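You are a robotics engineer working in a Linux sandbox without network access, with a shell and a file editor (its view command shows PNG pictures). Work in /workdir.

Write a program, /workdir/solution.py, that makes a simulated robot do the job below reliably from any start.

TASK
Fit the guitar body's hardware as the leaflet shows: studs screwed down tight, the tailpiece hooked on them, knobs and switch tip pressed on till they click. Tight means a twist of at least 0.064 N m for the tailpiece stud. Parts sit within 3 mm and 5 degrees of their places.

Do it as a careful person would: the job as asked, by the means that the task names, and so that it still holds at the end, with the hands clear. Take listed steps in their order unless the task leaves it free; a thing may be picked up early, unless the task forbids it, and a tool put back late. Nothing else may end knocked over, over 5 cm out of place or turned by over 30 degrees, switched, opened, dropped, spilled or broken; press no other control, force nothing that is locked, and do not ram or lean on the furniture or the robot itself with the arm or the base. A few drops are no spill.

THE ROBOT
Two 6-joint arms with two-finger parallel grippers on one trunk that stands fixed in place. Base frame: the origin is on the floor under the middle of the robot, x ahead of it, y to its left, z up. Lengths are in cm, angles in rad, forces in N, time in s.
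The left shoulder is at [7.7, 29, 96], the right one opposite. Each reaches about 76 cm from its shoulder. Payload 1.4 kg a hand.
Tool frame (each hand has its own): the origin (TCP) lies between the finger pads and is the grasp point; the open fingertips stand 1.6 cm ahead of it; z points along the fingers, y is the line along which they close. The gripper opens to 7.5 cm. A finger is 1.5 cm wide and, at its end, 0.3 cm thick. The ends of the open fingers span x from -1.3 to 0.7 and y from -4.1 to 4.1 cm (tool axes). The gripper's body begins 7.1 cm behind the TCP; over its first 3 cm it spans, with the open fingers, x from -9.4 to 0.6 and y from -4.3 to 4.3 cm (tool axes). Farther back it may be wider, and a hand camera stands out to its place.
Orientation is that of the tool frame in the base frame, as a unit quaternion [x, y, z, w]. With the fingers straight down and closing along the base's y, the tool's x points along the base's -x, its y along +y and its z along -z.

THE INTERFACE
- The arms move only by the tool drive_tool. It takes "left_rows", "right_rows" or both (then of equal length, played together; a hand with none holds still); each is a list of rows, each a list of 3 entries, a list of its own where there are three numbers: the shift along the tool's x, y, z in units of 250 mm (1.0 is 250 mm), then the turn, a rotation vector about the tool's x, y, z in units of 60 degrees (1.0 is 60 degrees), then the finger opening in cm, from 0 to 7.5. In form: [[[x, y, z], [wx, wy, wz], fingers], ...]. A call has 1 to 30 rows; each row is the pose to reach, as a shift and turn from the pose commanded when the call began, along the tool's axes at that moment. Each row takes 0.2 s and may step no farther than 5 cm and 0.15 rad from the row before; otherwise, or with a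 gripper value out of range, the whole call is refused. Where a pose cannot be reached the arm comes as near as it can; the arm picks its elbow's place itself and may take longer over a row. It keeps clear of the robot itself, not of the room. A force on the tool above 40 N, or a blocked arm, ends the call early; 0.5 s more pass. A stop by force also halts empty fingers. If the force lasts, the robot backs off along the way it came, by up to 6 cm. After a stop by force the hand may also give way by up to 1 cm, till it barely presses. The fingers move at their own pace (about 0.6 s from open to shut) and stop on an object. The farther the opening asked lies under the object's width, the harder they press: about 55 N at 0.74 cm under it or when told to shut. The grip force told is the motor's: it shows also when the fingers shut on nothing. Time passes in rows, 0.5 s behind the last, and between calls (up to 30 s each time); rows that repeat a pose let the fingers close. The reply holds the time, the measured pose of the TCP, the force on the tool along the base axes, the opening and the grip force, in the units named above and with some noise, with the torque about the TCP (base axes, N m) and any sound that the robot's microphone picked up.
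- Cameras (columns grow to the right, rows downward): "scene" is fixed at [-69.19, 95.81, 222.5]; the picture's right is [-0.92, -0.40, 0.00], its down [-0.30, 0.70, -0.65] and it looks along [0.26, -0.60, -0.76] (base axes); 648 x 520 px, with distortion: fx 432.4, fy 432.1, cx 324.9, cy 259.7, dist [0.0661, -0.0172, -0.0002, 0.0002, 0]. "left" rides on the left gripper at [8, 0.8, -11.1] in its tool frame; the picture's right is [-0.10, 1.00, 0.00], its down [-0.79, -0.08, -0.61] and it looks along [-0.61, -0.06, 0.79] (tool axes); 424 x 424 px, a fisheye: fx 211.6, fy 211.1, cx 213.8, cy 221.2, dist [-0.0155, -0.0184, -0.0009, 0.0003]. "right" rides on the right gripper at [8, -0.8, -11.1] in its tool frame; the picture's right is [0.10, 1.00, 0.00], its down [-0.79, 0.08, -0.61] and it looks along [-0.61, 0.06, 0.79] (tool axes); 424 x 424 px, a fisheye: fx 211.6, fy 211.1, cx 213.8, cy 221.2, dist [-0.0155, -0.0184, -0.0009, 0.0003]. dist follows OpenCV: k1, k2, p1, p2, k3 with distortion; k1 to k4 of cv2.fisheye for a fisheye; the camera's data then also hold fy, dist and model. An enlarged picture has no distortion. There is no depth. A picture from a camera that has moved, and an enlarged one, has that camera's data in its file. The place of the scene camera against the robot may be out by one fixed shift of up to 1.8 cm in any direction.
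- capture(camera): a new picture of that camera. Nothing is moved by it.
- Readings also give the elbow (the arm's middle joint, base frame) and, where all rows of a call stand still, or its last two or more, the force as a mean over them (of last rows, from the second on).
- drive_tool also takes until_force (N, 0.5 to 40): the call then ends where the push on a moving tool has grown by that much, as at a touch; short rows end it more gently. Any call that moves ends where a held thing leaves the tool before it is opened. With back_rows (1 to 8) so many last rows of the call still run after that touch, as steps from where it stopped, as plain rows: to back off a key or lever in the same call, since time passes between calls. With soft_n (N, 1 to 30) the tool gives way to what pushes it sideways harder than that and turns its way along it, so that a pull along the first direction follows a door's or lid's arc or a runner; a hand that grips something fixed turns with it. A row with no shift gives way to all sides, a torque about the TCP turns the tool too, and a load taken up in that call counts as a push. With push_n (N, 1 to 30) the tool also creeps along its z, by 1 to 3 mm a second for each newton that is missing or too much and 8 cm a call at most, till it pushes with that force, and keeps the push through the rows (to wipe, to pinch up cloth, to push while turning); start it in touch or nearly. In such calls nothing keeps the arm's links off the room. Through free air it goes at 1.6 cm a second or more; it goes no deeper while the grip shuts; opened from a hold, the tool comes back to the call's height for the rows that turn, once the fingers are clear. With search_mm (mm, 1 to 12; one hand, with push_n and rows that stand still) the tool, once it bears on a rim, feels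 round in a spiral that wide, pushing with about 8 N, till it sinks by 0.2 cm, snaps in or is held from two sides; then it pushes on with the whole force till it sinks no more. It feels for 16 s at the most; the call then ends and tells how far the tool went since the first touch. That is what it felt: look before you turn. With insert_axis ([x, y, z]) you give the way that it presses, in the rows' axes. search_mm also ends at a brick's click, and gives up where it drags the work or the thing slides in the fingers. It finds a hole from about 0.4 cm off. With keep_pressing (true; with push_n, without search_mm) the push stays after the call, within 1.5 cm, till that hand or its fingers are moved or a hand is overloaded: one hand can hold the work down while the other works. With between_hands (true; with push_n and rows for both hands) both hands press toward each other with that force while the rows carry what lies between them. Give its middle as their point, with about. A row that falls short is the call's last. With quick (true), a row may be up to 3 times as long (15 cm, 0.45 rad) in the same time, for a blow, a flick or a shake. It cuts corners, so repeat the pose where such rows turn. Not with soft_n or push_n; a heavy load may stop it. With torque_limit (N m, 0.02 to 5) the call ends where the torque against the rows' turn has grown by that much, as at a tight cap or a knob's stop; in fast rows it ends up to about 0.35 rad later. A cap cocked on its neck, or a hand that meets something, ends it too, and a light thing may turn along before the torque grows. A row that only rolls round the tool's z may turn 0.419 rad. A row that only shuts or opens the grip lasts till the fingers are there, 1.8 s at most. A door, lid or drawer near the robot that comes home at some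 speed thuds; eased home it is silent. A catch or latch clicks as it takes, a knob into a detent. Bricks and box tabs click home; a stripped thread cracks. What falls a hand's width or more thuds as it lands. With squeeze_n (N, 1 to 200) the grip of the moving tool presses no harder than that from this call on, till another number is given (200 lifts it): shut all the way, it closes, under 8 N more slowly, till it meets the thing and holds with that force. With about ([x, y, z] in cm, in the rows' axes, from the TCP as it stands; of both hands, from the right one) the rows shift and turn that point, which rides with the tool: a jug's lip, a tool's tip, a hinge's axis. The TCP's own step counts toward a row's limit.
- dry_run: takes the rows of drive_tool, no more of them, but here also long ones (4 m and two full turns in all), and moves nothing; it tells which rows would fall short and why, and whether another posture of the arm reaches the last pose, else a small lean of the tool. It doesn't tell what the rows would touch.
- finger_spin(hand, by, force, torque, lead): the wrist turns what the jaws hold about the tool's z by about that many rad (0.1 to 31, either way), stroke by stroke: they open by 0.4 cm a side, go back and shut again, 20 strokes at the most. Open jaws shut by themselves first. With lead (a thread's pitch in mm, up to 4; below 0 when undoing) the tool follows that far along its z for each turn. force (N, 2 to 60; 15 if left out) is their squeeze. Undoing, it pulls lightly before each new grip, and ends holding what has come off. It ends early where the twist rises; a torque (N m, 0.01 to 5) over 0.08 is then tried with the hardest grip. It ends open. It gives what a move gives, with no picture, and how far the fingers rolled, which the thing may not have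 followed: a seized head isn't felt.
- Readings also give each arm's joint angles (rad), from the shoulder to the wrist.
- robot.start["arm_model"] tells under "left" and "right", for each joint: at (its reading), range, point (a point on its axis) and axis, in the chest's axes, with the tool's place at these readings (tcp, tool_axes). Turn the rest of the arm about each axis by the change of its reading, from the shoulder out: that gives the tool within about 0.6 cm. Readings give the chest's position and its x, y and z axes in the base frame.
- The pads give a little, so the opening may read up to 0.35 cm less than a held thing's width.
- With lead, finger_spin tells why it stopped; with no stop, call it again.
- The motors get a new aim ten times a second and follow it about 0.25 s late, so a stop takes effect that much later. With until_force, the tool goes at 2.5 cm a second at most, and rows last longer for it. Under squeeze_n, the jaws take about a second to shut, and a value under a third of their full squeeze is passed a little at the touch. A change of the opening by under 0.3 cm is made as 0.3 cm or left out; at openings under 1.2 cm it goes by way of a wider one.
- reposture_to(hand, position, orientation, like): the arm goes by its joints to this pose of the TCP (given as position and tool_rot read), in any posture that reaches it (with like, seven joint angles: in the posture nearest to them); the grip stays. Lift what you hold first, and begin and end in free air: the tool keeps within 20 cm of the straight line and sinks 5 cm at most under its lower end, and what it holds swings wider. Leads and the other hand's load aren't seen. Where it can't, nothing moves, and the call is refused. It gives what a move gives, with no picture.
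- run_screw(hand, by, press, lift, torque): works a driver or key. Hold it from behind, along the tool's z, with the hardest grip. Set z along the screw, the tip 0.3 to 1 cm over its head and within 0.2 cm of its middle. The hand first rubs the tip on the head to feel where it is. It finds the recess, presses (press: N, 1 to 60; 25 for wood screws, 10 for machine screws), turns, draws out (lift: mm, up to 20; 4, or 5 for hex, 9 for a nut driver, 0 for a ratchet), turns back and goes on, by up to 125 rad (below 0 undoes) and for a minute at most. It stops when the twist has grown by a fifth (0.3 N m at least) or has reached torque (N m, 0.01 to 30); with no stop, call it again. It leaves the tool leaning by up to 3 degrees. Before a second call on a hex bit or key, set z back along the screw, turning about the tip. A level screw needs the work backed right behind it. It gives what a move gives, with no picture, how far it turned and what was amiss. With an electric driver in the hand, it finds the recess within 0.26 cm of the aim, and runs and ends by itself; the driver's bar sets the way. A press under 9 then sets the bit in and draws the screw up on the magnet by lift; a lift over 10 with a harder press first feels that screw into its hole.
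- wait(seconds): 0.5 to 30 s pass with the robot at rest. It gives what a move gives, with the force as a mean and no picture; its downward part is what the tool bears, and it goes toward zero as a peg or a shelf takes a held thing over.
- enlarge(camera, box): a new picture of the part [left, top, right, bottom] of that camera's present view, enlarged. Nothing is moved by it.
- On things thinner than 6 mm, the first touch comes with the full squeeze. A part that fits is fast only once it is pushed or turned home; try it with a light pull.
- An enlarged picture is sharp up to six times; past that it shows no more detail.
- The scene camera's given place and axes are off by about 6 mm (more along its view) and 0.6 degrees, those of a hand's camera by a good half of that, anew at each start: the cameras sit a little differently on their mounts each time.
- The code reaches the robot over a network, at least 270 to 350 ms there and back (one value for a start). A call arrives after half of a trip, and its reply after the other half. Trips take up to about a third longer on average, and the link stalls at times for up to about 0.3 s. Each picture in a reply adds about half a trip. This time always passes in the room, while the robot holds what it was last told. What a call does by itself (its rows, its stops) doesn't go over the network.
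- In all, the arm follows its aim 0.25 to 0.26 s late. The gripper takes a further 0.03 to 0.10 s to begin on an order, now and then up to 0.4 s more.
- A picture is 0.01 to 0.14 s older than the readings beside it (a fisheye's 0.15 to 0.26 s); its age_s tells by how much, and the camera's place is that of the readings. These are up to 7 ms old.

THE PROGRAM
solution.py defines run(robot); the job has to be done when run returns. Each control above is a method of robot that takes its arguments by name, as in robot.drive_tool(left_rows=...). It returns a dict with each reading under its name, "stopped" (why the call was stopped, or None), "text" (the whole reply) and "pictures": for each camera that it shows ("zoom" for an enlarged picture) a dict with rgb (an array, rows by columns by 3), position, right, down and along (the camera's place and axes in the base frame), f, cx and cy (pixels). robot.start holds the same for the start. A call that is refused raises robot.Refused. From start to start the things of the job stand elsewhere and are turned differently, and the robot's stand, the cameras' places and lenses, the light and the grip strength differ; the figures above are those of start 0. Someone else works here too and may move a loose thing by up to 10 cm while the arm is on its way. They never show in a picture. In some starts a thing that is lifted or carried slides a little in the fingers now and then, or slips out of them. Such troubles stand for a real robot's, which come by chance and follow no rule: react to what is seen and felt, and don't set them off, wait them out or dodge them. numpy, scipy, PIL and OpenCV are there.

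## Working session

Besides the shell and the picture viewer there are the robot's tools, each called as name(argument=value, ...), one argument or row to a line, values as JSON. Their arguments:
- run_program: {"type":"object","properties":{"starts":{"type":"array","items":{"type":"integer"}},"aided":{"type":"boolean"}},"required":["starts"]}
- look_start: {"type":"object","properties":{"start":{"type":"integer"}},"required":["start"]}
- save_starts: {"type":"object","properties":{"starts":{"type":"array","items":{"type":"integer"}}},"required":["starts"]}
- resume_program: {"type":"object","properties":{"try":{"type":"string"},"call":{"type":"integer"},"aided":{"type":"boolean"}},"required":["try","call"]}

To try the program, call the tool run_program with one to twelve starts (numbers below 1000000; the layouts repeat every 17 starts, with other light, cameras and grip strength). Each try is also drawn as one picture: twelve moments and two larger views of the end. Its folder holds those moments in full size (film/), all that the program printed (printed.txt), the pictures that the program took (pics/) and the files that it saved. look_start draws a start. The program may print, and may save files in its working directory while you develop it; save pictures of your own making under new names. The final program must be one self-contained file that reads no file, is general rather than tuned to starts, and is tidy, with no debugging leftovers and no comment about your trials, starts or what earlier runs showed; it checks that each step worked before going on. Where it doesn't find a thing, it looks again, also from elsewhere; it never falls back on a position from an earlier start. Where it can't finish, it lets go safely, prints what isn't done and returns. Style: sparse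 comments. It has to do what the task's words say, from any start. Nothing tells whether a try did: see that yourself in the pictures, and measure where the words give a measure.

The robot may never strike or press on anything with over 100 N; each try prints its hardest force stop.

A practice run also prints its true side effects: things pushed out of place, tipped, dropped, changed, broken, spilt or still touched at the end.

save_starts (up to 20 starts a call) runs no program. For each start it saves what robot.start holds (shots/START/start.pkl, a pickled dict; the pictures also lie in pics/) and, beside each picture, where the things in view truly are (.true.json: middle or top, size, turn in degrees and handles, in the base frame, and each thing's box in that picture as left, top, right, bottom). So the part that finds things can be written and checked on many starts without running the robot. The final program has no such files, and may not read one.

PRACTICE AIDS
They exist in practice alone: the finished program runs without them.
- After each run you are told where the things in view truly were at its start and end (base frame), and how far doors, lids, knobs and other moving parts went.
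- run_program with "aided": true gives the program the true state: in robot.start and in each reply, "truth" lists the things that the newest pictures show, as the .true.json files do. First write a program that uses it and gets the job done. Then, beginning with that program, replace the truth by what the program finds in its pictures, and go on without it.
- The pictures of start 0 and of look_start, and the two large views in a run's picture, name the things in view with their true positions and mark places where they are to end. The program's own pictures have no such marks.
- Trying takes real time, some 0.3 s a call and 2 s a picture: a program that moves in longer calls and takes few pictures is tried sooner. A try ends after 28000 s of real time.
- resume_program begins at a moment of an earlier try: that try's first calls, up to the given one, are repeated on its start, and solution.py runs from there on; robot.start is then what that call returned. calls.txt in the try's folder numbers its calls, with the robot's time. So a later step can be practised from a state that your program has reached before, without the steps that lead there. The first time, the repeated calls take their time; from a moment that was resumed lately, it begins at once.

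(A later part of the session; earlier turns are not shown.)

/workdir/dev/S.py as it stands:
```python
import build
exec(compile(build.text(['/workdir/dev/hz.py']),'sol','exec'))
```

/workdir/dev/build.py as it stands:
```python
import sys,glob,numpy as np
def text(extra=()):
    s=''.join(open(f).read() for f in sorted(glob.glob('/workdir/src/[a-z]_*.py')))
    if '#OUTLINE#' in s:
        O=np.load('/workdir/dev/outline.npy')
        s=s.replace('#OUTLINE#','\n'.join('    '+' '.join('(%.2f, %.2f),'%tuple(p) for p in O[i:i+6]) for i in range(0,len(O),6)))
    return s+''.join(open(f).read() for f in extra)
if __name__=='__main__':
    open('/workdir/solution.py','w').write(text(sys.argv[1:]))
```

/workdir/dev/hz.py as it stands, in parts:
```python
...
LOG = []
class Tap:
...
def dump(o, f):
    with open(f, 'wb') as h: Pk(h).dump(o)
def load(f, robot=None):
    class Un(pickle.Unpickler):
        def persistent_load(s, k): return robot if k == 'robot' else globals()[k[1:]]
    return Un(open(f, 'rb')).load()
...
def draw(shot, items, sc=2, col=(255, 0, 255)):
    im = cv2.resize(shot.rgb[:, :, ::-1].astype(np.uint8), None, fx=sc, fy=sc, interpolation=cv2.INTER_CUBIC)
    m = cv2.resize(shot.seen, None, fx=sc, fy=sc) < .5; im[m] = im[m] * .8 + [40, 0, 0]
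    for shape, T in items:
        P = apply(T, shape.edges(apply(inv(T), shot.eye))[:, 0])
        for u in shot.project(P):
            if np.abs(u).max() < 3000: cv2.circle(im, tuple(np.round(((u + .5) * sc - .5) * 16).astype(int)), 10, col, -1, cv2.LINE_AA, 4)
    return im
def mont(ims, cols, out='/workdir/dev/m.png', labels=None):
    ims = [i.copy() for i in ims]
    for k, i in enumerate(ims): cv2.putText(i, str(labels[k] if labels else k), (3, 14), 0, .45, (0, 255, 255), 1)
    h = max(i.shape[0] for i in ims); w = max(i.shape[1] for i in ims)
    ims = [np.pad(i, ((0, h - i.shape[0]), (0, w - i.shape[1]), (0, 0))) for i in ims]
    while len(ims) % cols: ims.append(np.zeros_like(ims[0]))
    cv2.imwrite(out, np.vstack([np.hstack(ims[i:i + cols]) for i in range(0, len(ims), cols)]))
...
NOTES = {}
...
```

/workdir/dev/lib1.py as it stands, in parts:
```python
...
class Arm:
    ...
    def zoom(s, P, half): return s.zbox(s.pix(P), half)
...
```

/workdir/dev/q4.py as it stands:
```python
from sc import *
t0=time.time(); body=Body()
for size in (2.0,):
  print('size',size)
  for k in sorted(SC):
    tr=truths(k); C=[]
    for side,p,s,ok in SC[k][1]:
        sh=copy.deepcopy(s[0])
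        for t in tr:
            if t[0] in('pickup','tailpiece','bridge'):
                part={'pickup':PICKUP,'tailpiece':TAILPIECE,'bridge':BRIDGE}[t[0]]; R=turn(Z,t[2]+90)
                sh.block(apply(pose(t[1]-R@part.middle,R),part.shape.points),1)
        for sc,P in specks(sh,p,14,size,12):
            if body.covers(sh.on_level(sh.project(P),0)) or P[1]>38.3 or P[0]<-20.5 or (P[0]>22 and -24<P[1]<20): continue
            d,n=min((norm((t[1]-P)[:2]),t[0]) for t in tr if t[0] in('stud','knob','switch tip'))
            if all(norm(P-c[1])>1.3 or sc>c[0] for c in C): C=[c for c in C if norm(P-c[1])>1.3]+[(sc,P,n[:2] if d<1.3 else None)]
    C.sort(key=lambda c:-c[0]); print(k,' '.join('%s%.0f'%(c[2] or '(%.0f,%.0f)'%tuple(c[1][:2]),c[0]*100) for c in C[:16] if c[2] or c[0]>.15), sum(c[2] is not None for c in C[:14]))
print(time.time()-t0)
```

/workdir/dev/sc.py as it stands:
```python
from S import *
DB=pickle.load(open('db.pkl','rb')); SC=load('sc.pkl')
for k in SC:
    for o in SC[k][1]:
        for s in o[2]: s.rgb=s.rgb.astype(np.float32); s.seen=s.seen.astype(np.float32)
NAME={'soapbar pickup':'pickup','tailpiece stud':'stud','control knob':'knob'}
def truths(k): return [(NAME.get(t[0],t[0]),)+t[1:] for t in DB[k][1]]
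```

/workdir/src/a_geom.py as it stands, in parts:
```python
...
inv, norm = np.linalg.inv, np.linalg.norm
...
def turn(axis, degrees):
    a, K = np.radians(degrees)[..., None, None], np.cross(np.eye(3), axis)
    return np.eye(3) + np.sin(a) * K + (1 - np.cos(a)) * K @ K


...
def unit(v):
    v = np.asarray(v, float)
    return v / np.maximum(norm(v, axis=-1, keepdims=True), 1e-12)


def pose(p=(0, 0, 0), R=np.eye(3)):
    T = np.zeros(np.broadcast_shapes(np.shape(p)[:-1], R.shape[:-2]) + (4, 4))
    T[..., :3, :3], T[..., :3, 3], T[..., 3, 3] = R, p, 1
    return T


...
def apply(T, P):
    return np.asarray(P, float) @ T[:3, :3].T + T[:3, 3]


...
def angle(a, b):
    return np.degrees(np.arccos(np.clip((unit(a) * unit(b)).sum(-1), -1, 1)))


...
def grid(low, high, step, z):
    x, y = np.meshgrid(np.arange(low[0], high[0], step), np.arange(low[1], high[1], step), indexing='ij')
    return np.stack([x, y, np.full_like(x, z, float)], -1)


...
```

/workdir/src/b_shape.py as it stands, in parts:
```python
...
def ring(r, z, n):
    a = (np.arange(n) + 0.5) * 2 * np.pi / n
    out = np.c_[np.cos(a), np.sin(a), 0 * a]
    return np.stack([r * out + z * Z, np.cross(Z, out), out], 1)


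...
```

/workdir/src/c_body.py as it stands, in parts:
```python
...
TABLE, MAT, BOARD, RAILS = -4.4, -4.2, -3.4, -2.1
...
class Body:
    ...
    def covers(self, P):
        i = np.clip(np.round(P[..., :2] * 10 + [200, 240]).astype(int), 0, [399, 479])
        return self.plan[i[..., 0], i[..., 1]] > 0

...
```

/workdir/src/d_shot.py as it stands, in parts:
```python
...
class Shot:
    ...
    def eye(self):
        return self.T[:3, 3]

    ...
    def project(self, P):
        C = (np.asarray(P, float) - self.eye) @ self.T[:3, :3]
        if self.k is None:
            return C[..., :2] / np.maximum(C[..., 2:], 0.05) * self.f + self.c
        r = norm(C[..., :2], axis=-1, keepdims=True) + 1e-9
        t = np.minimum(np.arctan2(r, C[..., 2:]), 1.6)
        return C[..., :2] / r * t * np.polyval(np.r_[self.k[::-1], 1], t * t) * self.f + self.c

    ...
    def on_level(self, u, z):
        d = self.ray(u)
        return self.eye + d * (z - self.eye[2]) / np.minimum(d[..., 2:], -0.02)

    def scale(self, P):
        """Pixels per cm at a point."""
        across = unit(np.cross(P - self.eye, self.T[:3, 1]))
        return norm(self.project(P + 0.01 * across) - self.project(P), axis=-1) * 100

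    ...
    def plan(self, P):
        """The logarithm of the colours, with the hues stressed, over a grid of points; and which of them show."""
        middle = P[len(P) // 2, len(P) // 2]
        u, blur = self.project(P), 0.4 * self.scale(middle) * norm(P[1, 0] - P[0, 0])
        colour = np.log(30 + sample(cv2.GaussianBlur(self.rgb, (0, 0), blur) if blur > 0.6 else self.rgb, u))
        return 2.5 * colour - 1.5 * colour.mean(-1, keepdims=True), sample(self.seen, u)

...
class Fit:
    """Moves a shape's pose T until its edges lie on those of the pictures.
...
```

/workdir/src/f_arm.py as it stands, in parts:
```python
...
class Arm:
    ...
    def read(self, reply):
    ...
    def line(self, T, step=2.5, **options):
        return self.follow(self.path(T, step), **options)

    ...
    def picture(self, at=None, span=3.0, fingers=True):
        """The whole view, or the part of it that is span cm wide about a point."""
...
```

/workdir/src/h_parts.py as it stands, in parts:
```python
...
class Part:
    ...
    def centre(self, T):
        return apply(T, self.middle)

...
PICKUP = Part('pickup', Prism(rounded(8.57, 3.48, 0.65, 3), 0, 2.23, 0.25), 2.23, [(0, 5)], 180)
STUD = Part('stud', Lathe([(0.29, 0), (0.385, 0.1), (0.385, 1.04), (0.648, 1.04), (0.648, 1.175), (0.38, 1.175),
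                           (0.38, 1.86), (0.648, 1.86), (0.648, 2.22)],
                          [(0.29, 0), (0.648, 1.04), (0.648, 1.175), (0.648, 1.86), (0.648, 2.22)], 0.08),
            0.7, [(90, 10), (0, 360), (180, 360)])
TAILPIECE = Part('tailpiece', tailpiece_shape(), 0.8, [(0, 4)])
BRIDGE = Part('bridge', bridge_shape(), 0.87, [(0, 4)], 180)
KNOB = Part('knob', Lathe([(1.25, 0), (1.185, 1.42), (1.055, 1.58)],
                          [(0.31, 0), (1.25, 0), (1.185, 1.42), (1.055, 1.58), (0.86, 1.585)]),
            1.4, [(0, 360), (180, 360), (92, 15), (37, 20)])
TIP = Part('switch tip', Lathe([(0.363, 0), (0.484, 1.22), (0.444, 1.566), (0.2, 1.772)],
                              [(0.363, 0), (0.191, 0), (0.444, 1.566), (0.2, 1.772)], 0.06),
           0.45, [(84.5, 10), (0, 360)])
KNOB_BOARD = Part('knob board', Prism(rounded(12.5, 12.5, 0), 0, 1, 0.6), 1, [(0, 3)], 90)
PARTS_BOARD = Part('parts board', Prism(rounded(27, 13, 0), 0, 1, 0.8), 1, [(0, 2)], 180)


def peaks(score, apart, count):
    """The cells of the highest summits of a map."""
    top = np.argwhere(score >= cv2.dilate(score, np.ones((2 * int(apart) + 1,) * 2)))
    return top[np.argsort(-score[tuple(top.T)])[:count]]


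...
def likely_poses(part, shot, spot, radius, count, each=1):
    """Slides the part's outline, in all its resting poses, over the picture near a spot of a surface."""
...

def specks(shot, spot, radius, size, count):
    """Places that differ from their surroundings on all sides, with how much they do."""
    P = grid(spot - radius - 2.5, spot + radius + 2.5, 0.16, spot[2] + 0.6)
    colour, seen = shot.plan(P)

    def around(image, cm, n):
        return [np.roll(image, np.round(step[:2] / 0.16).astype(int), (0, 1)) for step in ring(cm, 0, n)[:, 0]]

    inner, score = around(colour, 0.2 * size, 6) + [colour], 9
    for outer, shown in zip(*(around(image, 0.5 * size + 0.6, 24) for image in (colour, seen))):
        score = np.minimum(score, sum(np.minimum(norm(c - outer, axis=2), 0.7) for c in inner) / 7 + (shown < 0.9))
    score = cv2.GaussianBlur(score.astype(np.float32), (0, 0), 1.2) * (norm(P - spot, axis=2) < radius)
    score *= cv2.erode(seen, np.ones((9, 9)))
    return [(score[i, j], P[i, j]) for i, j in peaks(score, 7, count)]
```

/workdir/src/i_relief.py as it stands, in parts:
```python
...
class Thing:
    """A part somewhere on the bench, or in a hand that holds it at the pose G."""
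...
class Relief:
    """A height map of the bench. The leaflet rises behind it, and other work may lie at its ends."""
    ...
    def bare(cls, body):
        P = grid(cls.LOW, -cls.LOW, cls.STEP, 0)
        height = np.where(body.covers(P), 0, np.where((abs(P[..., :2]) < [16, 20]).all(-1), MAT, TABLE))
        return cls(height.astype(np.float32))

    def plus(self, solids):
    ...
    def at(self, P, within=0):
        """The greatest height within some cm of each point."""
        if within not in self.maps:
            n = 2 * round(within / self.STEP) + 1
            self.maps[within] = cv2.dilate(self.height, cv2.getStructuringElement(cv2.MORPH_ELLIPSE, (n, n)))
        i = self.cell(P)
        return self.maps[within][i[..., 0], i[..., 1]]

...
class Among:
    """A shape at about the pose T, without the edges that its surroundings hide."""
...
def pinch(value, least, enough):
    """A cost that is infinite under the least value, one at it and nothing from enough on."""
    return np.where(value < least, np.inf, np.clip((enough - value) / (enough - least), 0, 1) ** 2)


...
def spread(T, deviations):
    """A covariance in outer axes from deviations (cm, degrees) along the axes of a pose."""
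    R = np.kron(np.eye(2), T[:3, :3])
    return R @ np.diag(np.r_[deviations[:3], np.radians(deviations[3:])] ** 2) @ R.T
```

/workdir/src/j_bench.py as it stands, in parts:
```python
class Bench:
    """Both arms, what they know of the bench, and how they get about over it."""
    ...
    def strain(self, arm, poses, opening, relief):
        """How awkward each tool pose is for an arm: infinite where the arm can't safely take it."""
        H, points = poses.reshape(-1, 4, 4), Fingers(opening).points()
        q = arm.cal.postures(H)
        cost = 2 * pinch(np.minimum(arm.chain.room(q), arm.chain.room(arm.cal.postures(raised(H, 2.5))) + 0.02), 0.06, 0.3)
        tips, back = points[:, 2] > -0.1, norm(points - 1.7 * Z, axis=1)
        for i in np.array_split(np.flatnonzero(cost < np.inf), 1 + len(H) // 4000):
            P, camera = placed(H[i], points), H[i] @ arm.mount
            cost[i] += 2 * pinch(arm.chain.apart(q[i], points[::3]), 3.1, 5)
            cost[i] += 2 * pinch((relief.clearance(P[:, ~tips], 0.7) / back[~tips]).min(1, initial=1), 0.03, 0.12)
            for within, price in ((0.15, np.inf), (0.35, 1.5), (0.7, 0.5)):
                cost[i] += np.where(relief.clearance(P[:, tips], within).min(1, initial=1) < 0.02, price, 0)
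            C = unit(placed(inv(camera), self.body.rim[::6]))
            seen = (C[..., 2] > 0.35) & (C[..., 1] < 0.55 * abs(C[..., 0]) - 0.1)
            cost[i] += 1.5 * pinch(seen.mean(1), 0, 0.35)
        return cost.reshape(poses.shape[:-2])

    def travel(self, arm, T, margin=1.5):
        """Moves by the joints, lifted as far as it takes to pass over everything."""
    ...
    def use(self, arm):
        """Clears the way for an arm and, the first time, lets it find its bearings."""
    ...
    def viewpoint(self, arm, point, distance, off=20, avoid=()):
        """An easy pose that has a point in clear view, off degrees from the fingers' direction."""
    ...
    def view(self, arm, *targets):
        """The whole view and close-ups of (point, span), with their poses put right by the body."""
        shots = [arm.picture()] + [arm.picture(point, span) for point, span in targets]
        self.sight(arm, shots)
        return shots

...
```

```bash
cd /workdir; python3 - <<'EOF'
def cut(f,a,b,new=''):
    s=open(f).read(); i=s.index(a); j=s.index(b,i) if b else len(s); open(f,'w').write(s[:i]+new+s[j:])
cut('src/h_parts.py','def specks(',None,'''def specks(shot, spot, radius, count):
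    """Places that stand out from their surroundings in every direction, with how much they do."""
    P = grid(spot - radius - 2, spot + radius + 2, 0.12, spot[2] + 0.6)
    colour, seen = shot.plan(P)
    light = colour.mean(2)
    channels = np.dstack([light, -light, colour[..., :2].mean(2) - colour[..., 2]])
    ends = np.round(15 + 15 * ring(1, 0, 24)[:, 0, :2]).astype(int).tolist()
    bars = [cv2.line(np.zeros((31, 31), np.uint8), ends[k], ends[k + 12], 1) for k in range(12)]
    rest = channels - np.max([cv2.morphologyEx(channels, cv2.MORPH_OPEN, bar & bar[::-1, ::-1]) for bar in bars], 0)
    score = cv2.GaussianBlur(np.clip(rest.max(2) - 0.02, 0, 0.3) * seen, (0, 0), 3.5) * (norm(P - spot, axis=2) < radius)
    return [(score[i, j], P[i, j]) for i, j in peaks(score, 10, count) if seen[i, j] > 0.5]


''')
s=open('dev/q4.py').read().replace('14,size,12','14,12').replace('c[0]>.15','c[0]>.035'); open('dev/q4.py','w').write(s)
EOF
cd dev; python3 q4.py
```

```text
size 2.0
0 kn30 kn29 kn29 (28,24)23 st22 sw21 (30,21)20 st17 (-5,27)15 (-4,33)14 (11,35)12 (12,31)10 (6,34)9 (9,30)8 (-11,-46)8 (7,-43)8 6
1 kn29 kn27 kn27 (30,25)22 st21 (31,22)19 sw18 (-6,32)14 st13 (-6,26)11 (9,30)11 (-10,-46)11 (9,33)9 (-5,-24)9 (-5,-29)8 (7,-43)7 6
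2 kn29 kn28 kn28 st24 st21 (-7,26)15 (-6,32)14 (-2,38)12 (9,33)11 sw10 (11,35)9 (9,27)9 (-2,-35)9 (-11,-46)7 (-2,-33)7 (4,-43)7 6
3 kn30 kn28 (31,-27)27 kn27 st25 sw23 st22 (1,33)12 (-10,31)11 (-10,25)10 (16,-24)9 (-2,-35)9 (6,29)8 (-9,-46)8 (6,33)8 (-2,-26)7 6
4 kn29 kn29 kn29 st24 sw22 st16 (-9,34)15 (6,31)14 (-9,28)13 (-6,-37)10 (6,35)10 (-3,-28)10 (-4,-34)9 (-10,-45)8 (-12,-46)8 (-8,-46)8 6
5 kn30 kn28 kn24 st23 sw18 st15 (-6,25)14 (-5,31)13 (10,32)12 (-10,-46)11 (11,27)11 (12,34)9 (6,28)8 (5,32)8 (8,-43)7 (4,-43)7 6
6 kn30 kn29 kn29 st22 (28,25)21 st20 (29,22)16 (12,33)15 (-5,26)14 (-4,32)12 (-2,-34)10 (-2,-25)10 (8,-43)9 (-11,-47)9 (7,33)9 (8,-30)9 5
7 kn30 kn29 kn28 st24 st23 (-10,-46)17 (31,25)16 (-7,26)15 (-7,32)13 (32,21)12 (9,33)10 (-2,35)9 (8,-43)9 (10,30)8 (10,29)7 (11,35)7 5
8 kn29 kn28 kn26 st20 st18 (13,29)15 (-3,25)14 (-3,31)14 (8,32)11 (-10,-46)9 (13,32)9 (15,34)8 (9,28)8 (13,27)8 (7,-43)8 (-20,27)7 5
9 kn30 kn30 kn28 st23 sw22 st21 (-7,26)14 (-11,-46)14 (-6,32)13 (-2,35)10 (12,35)8 (2,-45)8 (-5,37)8 (9,33)8 (7,-32)7 (10,29)7 6
10 kn29 kn29 kn28 kn28 st23 sw22 st21 (-7,25)15 (11,33)13 (-6,31)13 (9,27)11 (9,32)10 (-10,-46)10 (-2,34)9 (6,27)8 (8,-44)7 7
11 kn30 kn29 kn28 (29,21)23 sw21 st20 (-7,32)14 (9,29)11 (-6,26)11 (9,33)11 st10 (9,-43)10 (-2,-32)9 (-2,-22)9 (-11,-47)9 (-2,-26)9 6
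12 kn30 kn29 kn28 sw23 (21,16)22 st18 (-7,26)15 st14 (-6,32)14 (9,33)9 (10,29)9 (-11,-47)9 (7,29)9 (7,-43)9 (7,-44)9 (-4,-33)7 6
13 kn29 kn29 kn29 (25,26)24 (26,20)24 (26,23)22 (30,27)20 st18 st18 (8,29)16 (-7,25)14 (-7,31)13 (8,33)13 (-11,-46)10 (13,34)10 (13,25)9 5
14 kn29 kn29 kn29 (27,22)26 st23 sw21 st19 (-7,26)16 (-7,32)14 (8,-43)12 (12,35)11 (9,28)11 (10,33)10 (-8,-46)9 (6,29)8 (-10,-46)8 6
15 kn28 kn28 kn28 (23,28)26 (24,21)25 st23 (24,24)22 sw22 (29,28)20 st19 (-7,26)14 (-6,32)14 (-2,35)11 (-2,-34)10 (-11,-45)10 (-2,-30)10 6
16 kn28 kn28 kn28 (22,27)23 (22,14)22 (22,33)22 (23,30)21 (26,35)19 sw18 (22,12)16 st15 (9,28)14 (-7,31)14 (32,25)13 (-7,25)13 (32,28)11 5
4.319250583648682
```

```bash
cd /workdir; python3 - <<'EOF'
def sub(f,a,b):
    s=open(f).read(); assert a in s,(f,a); open(f,'w').write(s.replace(a,b))
sub('src/h_parts.py',"colour[..., :2].mean(2) - colour[..., 2]])","2 * (colour[..., :2].mean(2) - colour[..., 2])])")
sub('src/j_bench.py',"seen = (C[..., 2] > 0.35) & (C[..., 1] < 0.55 * abs(C[..., 0]) - 0.1)","seen = (C[..., 2] > 0.62) & (C[..., 1] < 0.55 * abs(C[..., 0]) - 0.1)")
sub('src/j_bench.py',"pinch(seen.mean(1), 0, 0.35)","pinch(seen.mean(1), 0, 0.3)")
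EOF
cd dev; python3 q4.py | grep -o "sw[0-9]*" | tr '\n' ' '
cat > e31.py <<'EOF'
@guarded
def run(robot):
    b=Bench(Tap(robot)); out=[]; NOTES.clear()
    for A,spots,big in ((b.left,((-11,27),(5,28),(19,25)),((TAILPIECE,RAILS),(BRIDGE,RAILS))),(b.right,((-10,-27),(6,-35),(21,-29),(-8,-41)),((PICKUP,TABLE),))):
        b.use(A); done=[]
        for x,y in spots:
            p=np.array([x,y,TABLE]); b.travel(A,b.viewpoint(A,p,27,8)); s=b.view(A)[0]; C=[]
            for part,z in big:
                for sc,T in likely_poses(part,s,np.r_[p[:2],z],13,40,2):
                    c=part.centre(T)
                    if sc>.66 and all(norm(c-d)>2.5 for d in done) and len(C)<3: C.append((part.name,sc,c,12.5)); done.append(c)
            for sc,c in specks(s,p,14,12):
                if sc>.1 and all(norm(c-d)>1.3 for d in done) and len(C)<6 and not b.body.covers(s.on_level(s.project(c),0)) and c[1]<38.3 and not (c[1]>0 and 1<c[0]<13 and 23<c[1]<35): C.append(('speck',sc,c,5)); done.append(c)
            out.append((A.side,p,s,[(n,sc,c,A.picture(c,w)) for n,sc,c,w in C]))
    for o in out:
        for s in [o[2]]+[c[3] for c in o[3]]: s.rgb=s.rgb.astype(np.float16); s.seen=s.seen.astype(np.uint8)
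    dump(out,'zoom.pkl'); LOG.clear()
EOF
cd ..; python3 dev/build.py dev/hz.py dev/e31.py
```

```text
sw21 sw25 sw18 sw27 sw26 sw25 sw12 sw26 sw26 sw25 sw26 sw18 sw25 sw25 sw25 
```

run_program(
  starts=[35,39,41,46,47,48,50],
)

```text
start 35: the program ran to its end; ended at 119 s after 79 calls; force stops 0; side effects: none; picture: runs/035_start35/film.png
truly, at the start (base frame, cm): soapbar pickup middle [63.1, -24.6, 75.1], turned 21.0 degrees; soapbar pickup middle [50.7, -27.2, 75.1], turned 137.0 degrees; tailpiece middle [41.5, 24.1, 77.0], turned -90.0 degrees; bridge middle [41.5, 29.5, 76.9], turned -90.0 degrees; tailpiece stud middle [26.8, 34.4, 74.6], turned -17.0 degrees; control knob middle [20.1, -29.7, 75.8], turned -39.0 degrees; control knob middle [30.0, -36.2, 75.4], turned 64.0 degrees; control knob middle [41.1, -28.6, 74.8], turned -173.0 degrees; guitar body middle [34.5, -2.0, 77.3], turned -90.0 degrees; parts board middle [35.0, 27.0, 75.1], turned -90.0 degrees; knob board middle [23.4, -29.4, 74.8], turned -89.0 degrees; leaflet middle [69.3, 4.1, 87.3], turned -94.0 degrees; purple power plug middle [33.5, 48.5, 74.6], turned -90.0 degrees
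truly, at the end (base frame, cm): soapbar pickup middle [63.1, -24.6, 75.1], turned 21.0 degrees; soapbar pickup middle [50.7, -27.2, 75.1], turned 137.0 degrees; tailpiece middle [41.5, 24.1, 77.0], turned -90.0 degrees; bridge middle [41.5, 29.5, 76.9], turned -90.0 degrees; tailpiece stud middle [54.8, 18.3, 74.6], turned 78.0 degrees; control knob middle [20.1, -29.7, 75.8], turned -39.0 degrees; control knob middle [30.0, -36.2, 75.4], turned 64.0 degrees; control knob middle [41.1, -28.6, 74.8], turned -173.0 degrees; knob board middle [23.4, -29.4, 74.8], turned -89.0 degrees; purple power lead middle [23.7, 52.5, 74.3]; purple power plug middle [33.5, 48.5, 74.6], turned -90.0 degrees; purple power plug middle [33.5, 56.5, 74.6], turned -90.0 degrees; orange patch plug middle [33.6, 63.5, 74.7], turned -90.0 degrees; bass ukulele neck middle [24.0, -69.5, 75.4], turned -90.0 degrees; parts board middle [35.0, 27.0, 75.1], turned -90.0 degrees; pedalboard middle [46.9, 75.0, 78.1], turned -90.0 degrees

start 39: the program ran to its end; ended at 114 s after 85 calls; force stops 0; side effects: none; picture: runs/035_start39/film.png
truly, at the start (base frame, cm): soapbar pickup middle [47.6, -25.2, 75.1], turned 29.0 degrees; soapbar pickup middle [57.4, -28.3, 75.1], turned -42.0 degrees; tailpiece middle [47.2, 33.0, 77.0], turned -90.0 degrees; bridge middle [47.2, 38.3, 76.9], turned -90.0 degrees; tailpiece stud middle [29.4, 45.5, 74.6], turned 0.0 degrees; tailpiece stud middle [61.2, 28.5, 74.6], turned -89.0 degrees; control knob middle [26.8, -28.5, 75.3], turned -173.0 degrees; control knob middle [43.1, -15.2, 74.8], turned 59.0 degrees; control knob middle [35.1, -33.8, 74.8], turned 88.0 degrees; switch tip middle [28.0, -33.8, 74.4],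 turned -87.0 degrees; guitar body middle [39.5, 8.0, 77.3], turned -90.0 degrees; bass ukulele neck middle [29.0, -59.5, 75.4], turned -90.0 degrees; parts board middle [40.7, 35.8, 75.1], turned -90.0 degrees; knob board middle [30.4, -20.9, 74.8], turned -84.0 degrees; leaflet middle [70.5, -0.2, 87.3], turned -90.0 degrees
truly, at the end (base frame, cm): soapbar pickup middle [47.6, -25.2, 75.1], turned 29.0 degrees; soapbar pickup middle [57.4, -28.3, 75.1], turned -42.0 degrees; tailpiece middle [47.2, 33.0, 77.0], turned -90.0 degrees; bridge middle [47.2, 38.3, 76.9], turned -90.0 degrees; tailpiece stud middle [29.4, 45.5, 74.6], turned 0.0 degrees; tailpiece stud middle [61.2, 28.5, 74.6], turned -89.0 degrees; control knob middle [26.8, -28.5, 75.3], turned -173.0 degrees; control knob middle [43.1, -15.2, 74.8], turned 59.0 degrees; control knob middle [35.1, -33.8, 74.8], turned 88.0 degrees; switch tip middle [28.0, -33.8, 74.4], turned -87.0 degrees; knob board middle [30.4, -20.9, 74.8], turned -84.0 degrees; purple power lead middle [28.7, 62.5, 74.3]; purple power plug middle [38.5, 58.5, 74.6], turned -90.0 degrees; purple power plug middle [38.5, 66.5, 74.6], turned -90.0 degrees; parts board middle [40.7, 35.8, 75.1], turned -90.0 degrees; bass ukulele neck middle [29.0, -59.5, 75.4], turned -90.0 degrees

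start 41: the program ran to its end; ended at 106 s after 72 calls; force stops 0; side effects: none; picture: runs/035_start41/film.png
truly, at the start (base frame, cm): soapbar pickup middle [53.7, -20.2, 75.1], turned -81.0 degrees; soapbar pickup middle [64.0, -25.7, 75.1], turned -36.0 degrees; tailpiece middle [56.5, 29.1, 77.0], turned -90.0 degrees; bridge middle [56.5, 34.5, 76.9], turned -90.0 degrees; tailpiece stud middle [31.5, 35.6, 74.6], turned -41.0 degrees; tailpiece stud middle [32.5, 26.4, 74.6], turned 38.0 degrees; control knob middle [42.1, -36.8, 75.8], turned 175.0 degrees; control knob middle [32.6, -26.5, 75.8], turned -108.0 degrees; control knob middle [57.6, -35.4, 74.8], turned 18.0 degrees; switch tip middle [35.4, -16.9, 74.6], turned -149.0 degrees; guitar body middle [49.5, 3.0, 77.3], turned -90.0 degrees; bass ukulele neck middle [39.0, -64.5, 75.4], turned -90.0 degrees; knob board middle [37.4, -30.2, 74.8], turned -99.0 degrees; parts board middle [50.0, 32.0, 75.1], turned -90.0 degrees
truly, at the end (base frame, cm): soapbar pickup middle [53.7, -20.2, 75.1], turned -81.0 degrees; soapbar pickup middle [64.0, -25.7, 75.1], turned -36.0 degrees; tailpiece middle [56.5, 29.1, 77.0], turned -90.0 degrees; bridge middle [56.5, 34.5, 76.9], turned -90.0 degrees; tailpiece stud middle [31.5, 35.6, 74.6], turned -41.0 degrees; tailpiece stud middle [32.5, 26.4, 74.6], turned 38.0 degrees; control knob middle [42.1, -36.8, 75.8], turned 175.0 degrees; control knob middle [32.6, -26.5, 75.8], turned -108.0 degrees; control knob middle [57.6, -35.4, 74.8], turned 18.0 degrees; switch tip middle [35.4, -16.9, 74.6], turned -149.0 degrees; knob board middle [37.4, -30.2, 74.8], turned -99.0 degrees; purple power lead middle [38.7,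 57.5, 74.3]; bass ukulele neck middle [39.0, -64.5, 75.4], turned -90.0 degrees; purple power plug middle [48.5, 53.5, 74.6], turned -90.0 degrees; purple power plug middle [48.5, 61.5, 74.6], turned -90.0 degrees; orange patch plug middle [48.6, 68.5, 74.7], turned -90.0 degrees

start 46: the program ran to its end; ended at 105 s after 73 calls; force stops 0; side effects: none; picture: runs/035_start46/film.png
truly, at the start (base frame, cm): soapbar pickup middle [65.5, -25.5, 75.1], turned 90.0 degrees; soapbar pickup middle [54.8, -30.1, 75.1], turned -91.0 degrees; tailpiece middle [56.5, 29.1, 77.0], turned -90.0 degrees; bridge middle [56.5, 34.5, 76.9], turned -90.0 degrees; tailpiece stud middle [33.4, 30.3, 74.6], turned -94.0 degrees; control knob middle [52.1, -23.8, 74.8], turned 74.0 degrees; control knob middle [31.9, -25.4, 75.2], turned 104.0 degrees; control knob middle [38.5, -34.3, 74.8], turned -47.0 degrees; purple power lead middle [38.7, 57.5, 74.3]; purple power plug middle [48.5, 53.5, 74.6], turned -90.0 degrees; bass ukulele neck middle [39.0, -64.5, 75.4], turned -90.0 degrees; parts board middle [50.0, 32.0, 75.1], turned -90.0 degrees; purple power plug middle [48.5, 61.5, 74.6], turned -90.0 degrees; orange patch plug middle [48.6, 68.5, 74.7], turned -90.0 degrees; knob board middle [39.5, -24.6, 74.8], turned -86.0 degrees
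truly, at the end (base frame, cm): soapbar pickup middle [65.5, -25.5, 75.1], turned 90.0 degrees; soapbar pickup middle [54.8, -30.1, 75.1], turned -91.0 degrees; tailpiece middle [56.5, 29.1, 77.0], turned -90.0 degrees; bridge middle [56.5, 34.5, 76.9], turned -90.0 degrees; tailpiece stud middle [33.4, 30.3, 74.6], turned -94.0 degrees; tailpiece stud middle [49.4, 40.6, 74.6], turned -159.0 degrees; control knob middle [52.1, -23.8, 74.8], turned 74.0 degrees; control knob middle [31.9, -25.4, 75.2], turned 104.0 degrees; control knob middle [38.5, -34.3, 74.8], turned -47.0 degrees; switch tip middle [74.1, -32.5, 74.4], turned 43.0 degrees; knob board middle [39.5, -24.6, 74.8], turned -86.0 degrees; purple power lead middle [38.7, 57.5, 74.3]; purple power plug middle [48.5, 53.5, 74.6], turned -90.0 degrees; bass ukulele neck middle [39.0, -64.5, 75.4], turned -90.0 degrees; purple power plug middle [48.5, 61.5, 74.6], turned -90.0 degrees; orange patch plug middle [48.6, 68.5, 74.7], turned -90.0 degrees

start 47: the program ran to its end; ended at 114 s after 79 calls; force stops 0; side effects: none; picture: runs/035_start47/film.png
truly, at the start (base frame, cm): soapbar pickup middle [52.6, 2.6, 75.1], turned 179.0 degrees; soapbar pickup middle [47.6, -14.6, 75.1], turned 106.0 degrees; tailpiece middle [40.7, 38.2, 77.0], turned -88.0 degrees; bridge middle [40.5, 43.5, 76.9], turned -88.0 degrees; tailpiece stud middle [21.3, 50.4, 74.6], turned -8.0 degrees; control knob middle [35.7, -23.7, 75.8], turned 49.0 degrees; control knob middle [18.9, -18.8, 74.8], turned 164.0 degrees; control knob middle [52.2, -25.3, 74.8], turned -4.0 degrees; switch tip middle [24.4, -26.7, 74.4], turned -166.0 degrees; guitar body middle [34.5, 13.0, 77.3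], turned -90.0 degrees; knob board middle [29.5, -18.4, 74.8], turned -82.0 degrees; parts board middle [34.1, 40.8, 75.1], turned -88.0 degrees; leaflet middle [66.7, 20.4, 87.3], turned -89.0 degrees
truly, at the end (base frame, cm): soapbar pickup middle [52.6, 2.6, 75.1], turned 179.0 degrees; soapbar pickup middle [47.6, -14.6, 75.1], turned 106.0 degrees; tailpiece middle [40.7, 38.2, 77.0], turned -88.0 degrees; bridge middle [40.5, 43.5, 76.9], turned -88.0 degrees; tailpiece stud middle [52.6, 33.0, 74.6], turned 51.0 degrees; tailpiece stud middle [21.3, 50.4, 74.6], turned -8.0 degrees; control knob middle [35.7, -23.7, 75.8], turned 49.0 degrees; control knob middle [18.9, -18.8, 74.8], turned 164.0 degrees; control knob middle [52.2, -25.3, 74.8], turned -4.0 degrees; switch tip middle [24.4, -26.7, 74.4], turned -166.0 degrees; knob board middle [29.5, -18.4, 74.8], turned -82.0 degrees; parts board middle [34.1, 40.8, 75.1], turned -88.0 degrees; purple power plug middle [33.5, 63.5, 74.6], turned -90.0 degrees; purple power lead middle [23.7, 67.5, 74.3]; bass ukulele neck middle [24.0, -54.5, 75.4], turned -90.0 degrees; purple power plug middle [33.5, 71.5, 74.6], turned -90.0 degrees

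start 48: the program ran to its end; ended at 120 s after 83 calls; force stops 0; side effects: none; picture: runs/035_start48/film.png
truly, at the start (base frame, cm): soapbar pickup middle [54.0, -40.8, 75.1], turned 111.0 degrees; soapbar pickup middle [52.7, -31.8, 75.1], turned -56.0 degrees; tailpiece middle [51.5, 24.1, 77.0], turned -90.0 degrees; bridge middle [51.5, 29.5, 76.9], turned -90.0 degrees; tailpiece stud middle [26.4, 32.0, 74.6], turned 119.0 degrees; tailpiece stud middle [43.5, 19.5, 74.6], turned 142.0 degrees; control knob middle [32.5, -42.4, 74.8], turned 25.0 degrees; control knob middle [35.2, -31.2, 75.8], turned -93.0 degrees; control knob middle [62.3, -29.2, 74.8], turned -158.0 degrees; switch tip middle [28.0, -33.4, 74.4], turned -116.0 degrees; guitar body middle [44.5, -2.0, 77.3], turned -90.0 degrees; bass ukulele neck middle [34.0, -69.5, 75.4], turned -90.0 degrees; knob board middle [38.2, -30.1, 74.8], turned -79.0 degrees; parts board middle [45.0, 27.0, 75.1], turned -90.0 degrees
truly, at the end (base frame, cm): soapbar pickup middle [54.0, -40.8, 75.1], turned 111.0 degrees; soapbar pickup middle [52.7, -31.8, 75.1], turned -56.0 degrees; tailpiece middle [51.5, 24.1, 77.0], turned -90.0 degrees; bridge middle [51.5, 29.5, 76.9], turned -90.0 degrees; tailpiece stud middle [26.4, 32.0, 74.6], turned 119.0 degrees; tailpiece stud middle [43.5, 19.5, 74.6], turned 142.0 degrees; control knob middle [32.5, -42.4, 74.8], turned 25.0 degrees; control knob middle [35.2, -31.2, 75.8], turned -93.0 degrees; control knob middle [62.3, -29.2, 74.8], turned -158.0 degrees; switch tip middle [28.0, -33.4, 74.4], turned -116.0 degrees; knob board middle [38.2, -30.1, 74.8], turned -79.0 degrees; purple power lead middle [33.7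, 52.5, 74.3]; purple power plug middle [43.5, 48.5, 74.6], turned -90.0 degrees; purple power plug middle [43.5, 56.5, 74.6], turned -90.0 degrees; bass ukulele neck middle [34.0, -69.5, 75.4], turned -90.0 degrees; orange patch plug middle [43.6, 63.5, 74.7], turned -90.0 degrees

start 50: the program ran to its end; ended at 118 s after 80 calls; force stops 0; side effects: none; picture: runs/035_start50/film.png
truly, at the start (base frame, cm): soapbar pickup middle [48.3, -24.8, 75.1], turned -83.0 degrees; soapbar pickup middle [50.6, -33.4, 75.1], turned 39.0 degrees; tailpiece middle [45.8, 28.0, 77.0], turned -89.0 degrees; bridge middle [45.6, 33.4, 76.9], turned -89.0 degrees; tailpiece stud middle [46.1, 40.5, 74.6], turned 38.0 degrees; tailpiece stud middle [21.0, 18.5, 74.6], turned 176.0 degrees; control knob middle [58.9, -23.8, 74.8], turned -48.0 degrees; control knob middle [31.5, -23.7, 75.4], turned -41.0 degrees; control knob middle [40.9, -35.2, 74.8], turned 59.0 degrees; guitar body middle [39.5, 3.0, 77.3], turned -90.0 degrees; knob board middle [29.1, -30.6, 74.8], turned -119.0 degrees; parts board middle [39.2, 30.7, 75.1], turned -89.0 degrees; leaflet middle [67.6, 16.6, 87.3], turned -92.0 degrees
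truly, at the end (base frame, cm): soapbar pickup middle [48.3, -24.8, 75.1], turned -83.0 degrees; soapbar pickup middle [50.6, -33.4, 75.1], turned 39.0 degrees; tailpiece middle [45.8, 28.0, 77.0], turned -89.0 degrees; bridge middle [45.6, 33.4, 76.9], turned -89.0 degrees; tailpiece stud middle [21.0, 18.5, 74.6], turned 176.0 degrees; control knob middle [58.9, -23.8, 74.8], turned -48.0 degrees; control knob middle [31.5, -23.7, 75.4], turned -41.0 degrees; control knob middle [40.9, -35.2, 74.8], turned 59.0 degrees; switch tip middle [42.8, -22.9, 74.4], turned 102.0 degrees; knob board middle [29.1, -30.6, 74.8], turned -119.0 degrees; purple power lead middle [28.7, 57.5, 74.3]; purple power plug middle [38.5, 53.5, 74.6], turned -90.0 degrees; purple power plug middle [38.5, 61.5, 74.6], turned -90.0 degrees; orange patch plug middle [38.6, 68.5, 74.7], turned -90.0 degrees; bass ukulele neck middle [29.0, -64.5, 75.4], turned -90.0 degrees; parts board middle [39.2, 30.7, 75.1], turned -89.0 degrees
```

```bash
cd /workdir/dev; cat > zm.py <<'EOF'
from sc import *
import glob
PARTS={p.name:p for p in (PICKUP,STUD,TAILPIECE,BRIDGE,KNOB,TIP,KNOB_BOARD,PARTS_BOARD)}
ZM=[]
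for d in sorted(glob.glob('/workdir/runs/035_start*')):
    k=int(d.split('start')[1])%17
    for side,p,s,C in load(d+'/zoom.pkl'):
        for x in [s]+[c[3] for c in C]: x.rgb=x.rgb.astype(np.float32); x.seen=x.seen.astype(np.float32)
        for n,sc,c,z in C:
            ray=unit(c-s.eye); dd,t=min(((norm(np.cross(t[1]-s.eye,ray)),t) for t in truths(k) if t[0] in PARTS and 'board' not in t[0]),key=lambda x:x[0])
            ZM.append((k,n,sc,c,s,z,t if dd<1.3 else None))
def boards(k):
    return [Thing(PARTS[t[0]],pose([t[1][0],t[1][1],TABLE],turn(Z,t[2]+90))) for t in truths(k) if 'board' in t[0] and t[0] in PARTS]
EOF
cat > q5.py <<'EOF'
from zm import *
ims=[];lab=[]
for k,n,sc,c,s,z,t in ZM:
    if n=='speck' and t and t[0] in('stud','switch tip','knob') or (n!='speck' and k in(1,7)):
        ims.append(cv2.resize(draw(z,[],1),None,fx=.4,fy=.4,interpolation=cv2.INTER_AREA)); lab.append('%d %s'%(k,t[0][:5] if t else '-'))
print(len(ZM),len(ims)); mont(ims,11,labels=lab)
EOF
python3 q5.py
```

```text
243 74
```

View /workdir/dev/m.png

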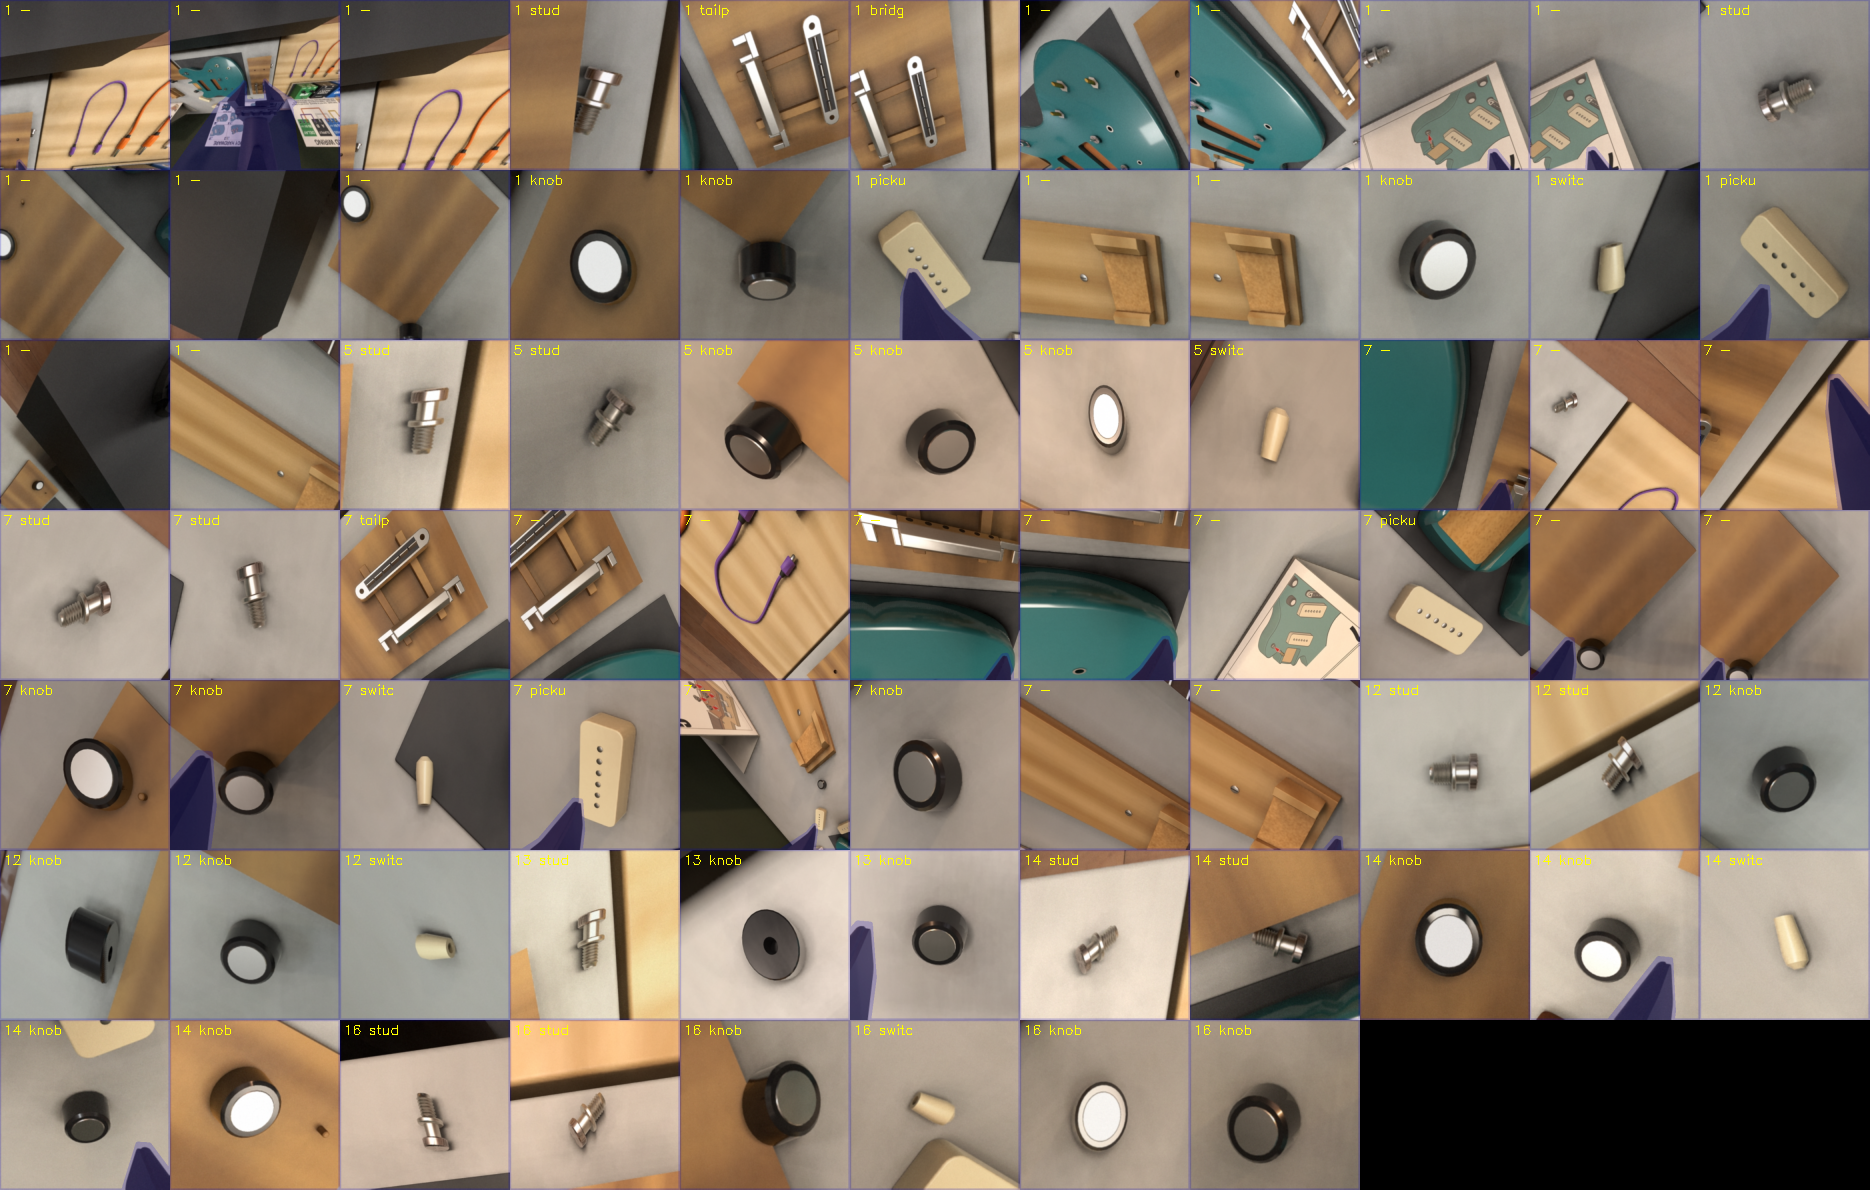

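```bash
cd /workdir; cat > src/k_find.py <<'EOF'
# ---------------------------------------------------------------- finding the parts

class Finder(Bench):
    def floor(self):
        """The surfaces that a part can rest on."""
        return self.ground.plus([thing.points for thing in self.things if thing.part in BOARDS])

    def refit(self, thing, shots, deviations, axes=np.eye(4), T=None, relief=None):
        T = thing.T if T is None else T
        reach = np.clip(2 * max(deviations[:3]), 0.15, 0.8)
        shape = Among(thing.part.shape, T, relief or self.relief(thing))
        return Fit(shape, T, shots, spread(axes, deviations), np.geomspace(reach, 0.05, 5), thing.part.centre(T))

    def identify(self, part, shot, point, radius, but=None):
        """The best resting pose of a part that shows near a point of a close-up, and how well it fits."""
        floor, relief, guesses, best = self.floor(), self.relief(but), [], (0, None)
        for z in (TABLE, BOARD, 0) + (RAILS,) * (part in (TAILPIECE, BRIDGE)):
            spot = shot.on_level(shot.project(point), z + part.brow) - part.brow * Z
            if (abs(floor.at(spot + ring(radius + 0.5, 0, 12)[:, 0]) - (BOARD if z == RAILS else z)) < 0.3).any():
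                guesses += likely_poses(part, shot, spot, radius, 7)
        for _, T in guesses:
            centre, z = part.centre(T), part.floor(T)
            under = floor.at(centre, 0.3)
            if abs(under - z) < 0.3:
                T = pose((shot.eye - centre) * (under - z) / (shot.eye - centre)[2]) @ T
            fit = self.refit(Thing(part, T), [shot], looseness(T, 0.2, 8), relief=relief)
            points = apply(fit.T, (part.shape.points - part.middle) * [0.8, 0.8, 1] + part.middle)
            sunk = (floor.at(points) - points[:, 2]).max() > 0.3
            leaning = looseness(T, 0, 0)[3] > 1
            afloat = floor.at(centre, 1.5) < z + 0.3 if leaning else z > under + 0.3 and abs(z - RAILS) > 0.1
            best = max(best, (fit.support - 0.15 * sunk - 0.1 * afloat, fit.T), key=lambda b: b[0])
        return best


def looseness(T, shift, degrees):
    """How far a resting part may be from its pose T, along and about x, y and z."""
    lean = 5 if 12 < angle(T[:3, 2], Z) < 75 else 0.5
    return [shift, shift, 0.03, lean, lean, degrees]


EOF
cat >> src/h_parts.py <<'EOF'
EOF
python3 - <<'EOF'
def sub(f,a,b):
    s=open(f).read(); assert a in s,(f,a); open(f,'w').write(s.replace(a,b))
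sub('/workdir/src/h_parts.py','''1, [(0, 2)], 180)
''','''1, [(0, 2)], 180)
BOARDS = KNOB_BOARD, PARTS_BOARD
''')
EOF
cd dev; cat >> zm.py <<'EOF'
def fake(k,cls=None):
    b=(cls or Finder).__new__(cls or Finder); b.body=Body(); b.ground=GROUND; b.things=boards(k); return b
GROUND=Relief.bare(Body())
def look_of(shot,part,T):
    """mean colour inside and around"""
    hull=cv2.convexHull(np.round(shot.project(apply(T,part.shape.points))).astype(np.int32)); m=cv2.fillConvexPoly(np.zeros(shot.seen.shape,np.uint8),hull,1)
    n=int(.15*shot.scale(part.centre(T)))*2+1; inn=(cv2.erode(m,np.ones((n,n)))>0)&(shot.seen>.5); out=(cv2.dilate(m,np.ones((4*n,4*n)))>0)&~(cv2.dilate(m,np.ones((n,n)))>0)&(shot.seen>.5)
    return shot.rgb[inn],shot.rgb[out]
EOF
cat > q6.py <<'EOF'
from zm import *
t0=time.time(); rows=[]
for k,n,sc,c,s,z,t in ZM:
    if n!='speck': continue
    b=fake(k); res=[b.identify(p,z,c,.8) for p in (STUD,KNOB,TIP)]; rows.append((k,sc,c,z,t,res))
dump(rows,'rows.pkl'); print(time.time()-t0)
for name in ('stud','knob','switch tip',None):
    print('==',name); out=[]
    for k,sc,c,z,t,res in rows:
        if (t[0] if t and t[0] in('stud','knob','switch tip') else None)!=name: continue
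        o='%d:'%k+'/'.join('%.0f'%(100*r[0]) for r in res)
        if name:
            i=('stud','knob','switch tip').index(name); T=res[i][1]; e=PARTS[name].centre(T)-t[1]; o+=' e%.1f,%.1f t%+.0f'%(norm(e[:2]),e[2],angle(T[:3,2],Z)-t[3])
        elif max(r[0] for r in res)<.45: continue
        else: o+='(%.0f,%.0f)'%tuple(c[:2])
        out.append(o)
    print(' | '.join(out))
EOF
python3 q6.py
```

```text
105.95676183700562
== stud
1:61/21/41 e0.3,0.0 t+0 | 1:57/17/35 e0.1,0.0 t+0 | 5:57/23/45 e0.2,0.0 t+0 | 5:44/18/42 e0.2,0.0 t+0 | 7:56/22/34 e0.2,0.0 t+0 | 7:44/22/34 e0.2,0.0 t+0 | 12:40/12/32 e0.2,0.0 t-1 | 12:50/21/32 e0.3,0.0 t-0 | 13:55/27/49 e0.2,0.0 t+1 | 14:43/18/38 e0.3,0.0 t-0 | 14:37/24/43 e0.2,0.0 t-1 | 16:67/23/41 e0.1,0.1 t-1 | 16:54/24/41 e0.3,0.0 t-0
== knob
1:18/62/24 e0.1,-0.0 t+1 | 1:23/67/27 e0.0,-0.1 t-2 | 1:17/69/24 e0.1,-0.0 t+1 | 5:25/74/30 e0.1,0.1 t-1 | 5:20/72/18 e0.1,-0.0 t+0 | 5:17/26/22 e0.3,-0.0 t+179 | 7:19/73/49 e0.2,-0.0 t+0 | 7:14/21/21 e0.3,0.4 t+92 | 7:18/73/20 e0.1,-0.0 t+0 | 12:17/71/20 e0.1,-0.0 t+0 | 12:19/52/34 e0.2,0.0 t+1 | 12:15/26/22 e0.3,0.4 t+92 | 13:16/79/22 e0.1,-0.0 t-0 | 13:23/77/26 e0.2,-0.0 t+0 | 14:28/65/26 e0.6,-0.0 t+179 | 14:17/33/23 e0.6,-0.0 t+180 | 14:18/26/28 e0.3,0.4 t+92 | 14:20/77/28 e0.1,0.0 t+0 | 16:35/73/25 e0.1,-0.0 t+0 | 16:22/55/27 e0.1,-0.0 t+1 | 16:20/66/21 e0.2,-0.0 t+0
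== switch tip
1:18/19/72 e0.1,0.0 t-1 | 5:21/18/67 e0.1,0.0 t-0 | 7:21/20/72 e0.2,0.0 t+1 | 12:15/13/76 e0.1,0.0 t+0 | 14:24/14/54 e0.6,0.1 t-0 | 16:16/16/62 e0.1,0.1 t-1
== None
1:30/59/36(32,24) | 1:16/46/24(14,-28) | 1:26/53/35(-9,-54) | 1:26/54/36(-9,-51) | 1:18/57/23(-12,-54) | 5:31/28/46(13,25) | 5:14/16/58(6,22) | 5:20/56/32(3,-43) | 5:29/50/34(-9,-51) | 12:29/38/50(21,12) | 12:27/46/28(-9,-51) | 13:10/9/46(-7,25) | 13:23/54/35(-9,-54) | 13:30/54/31(-10,-51) | 14:10/10/45(-6,26) | 16:10/10/46(-7,25) | 16:19/13/50(-4,-14) | 16:27/54/32(-9,-54)
```

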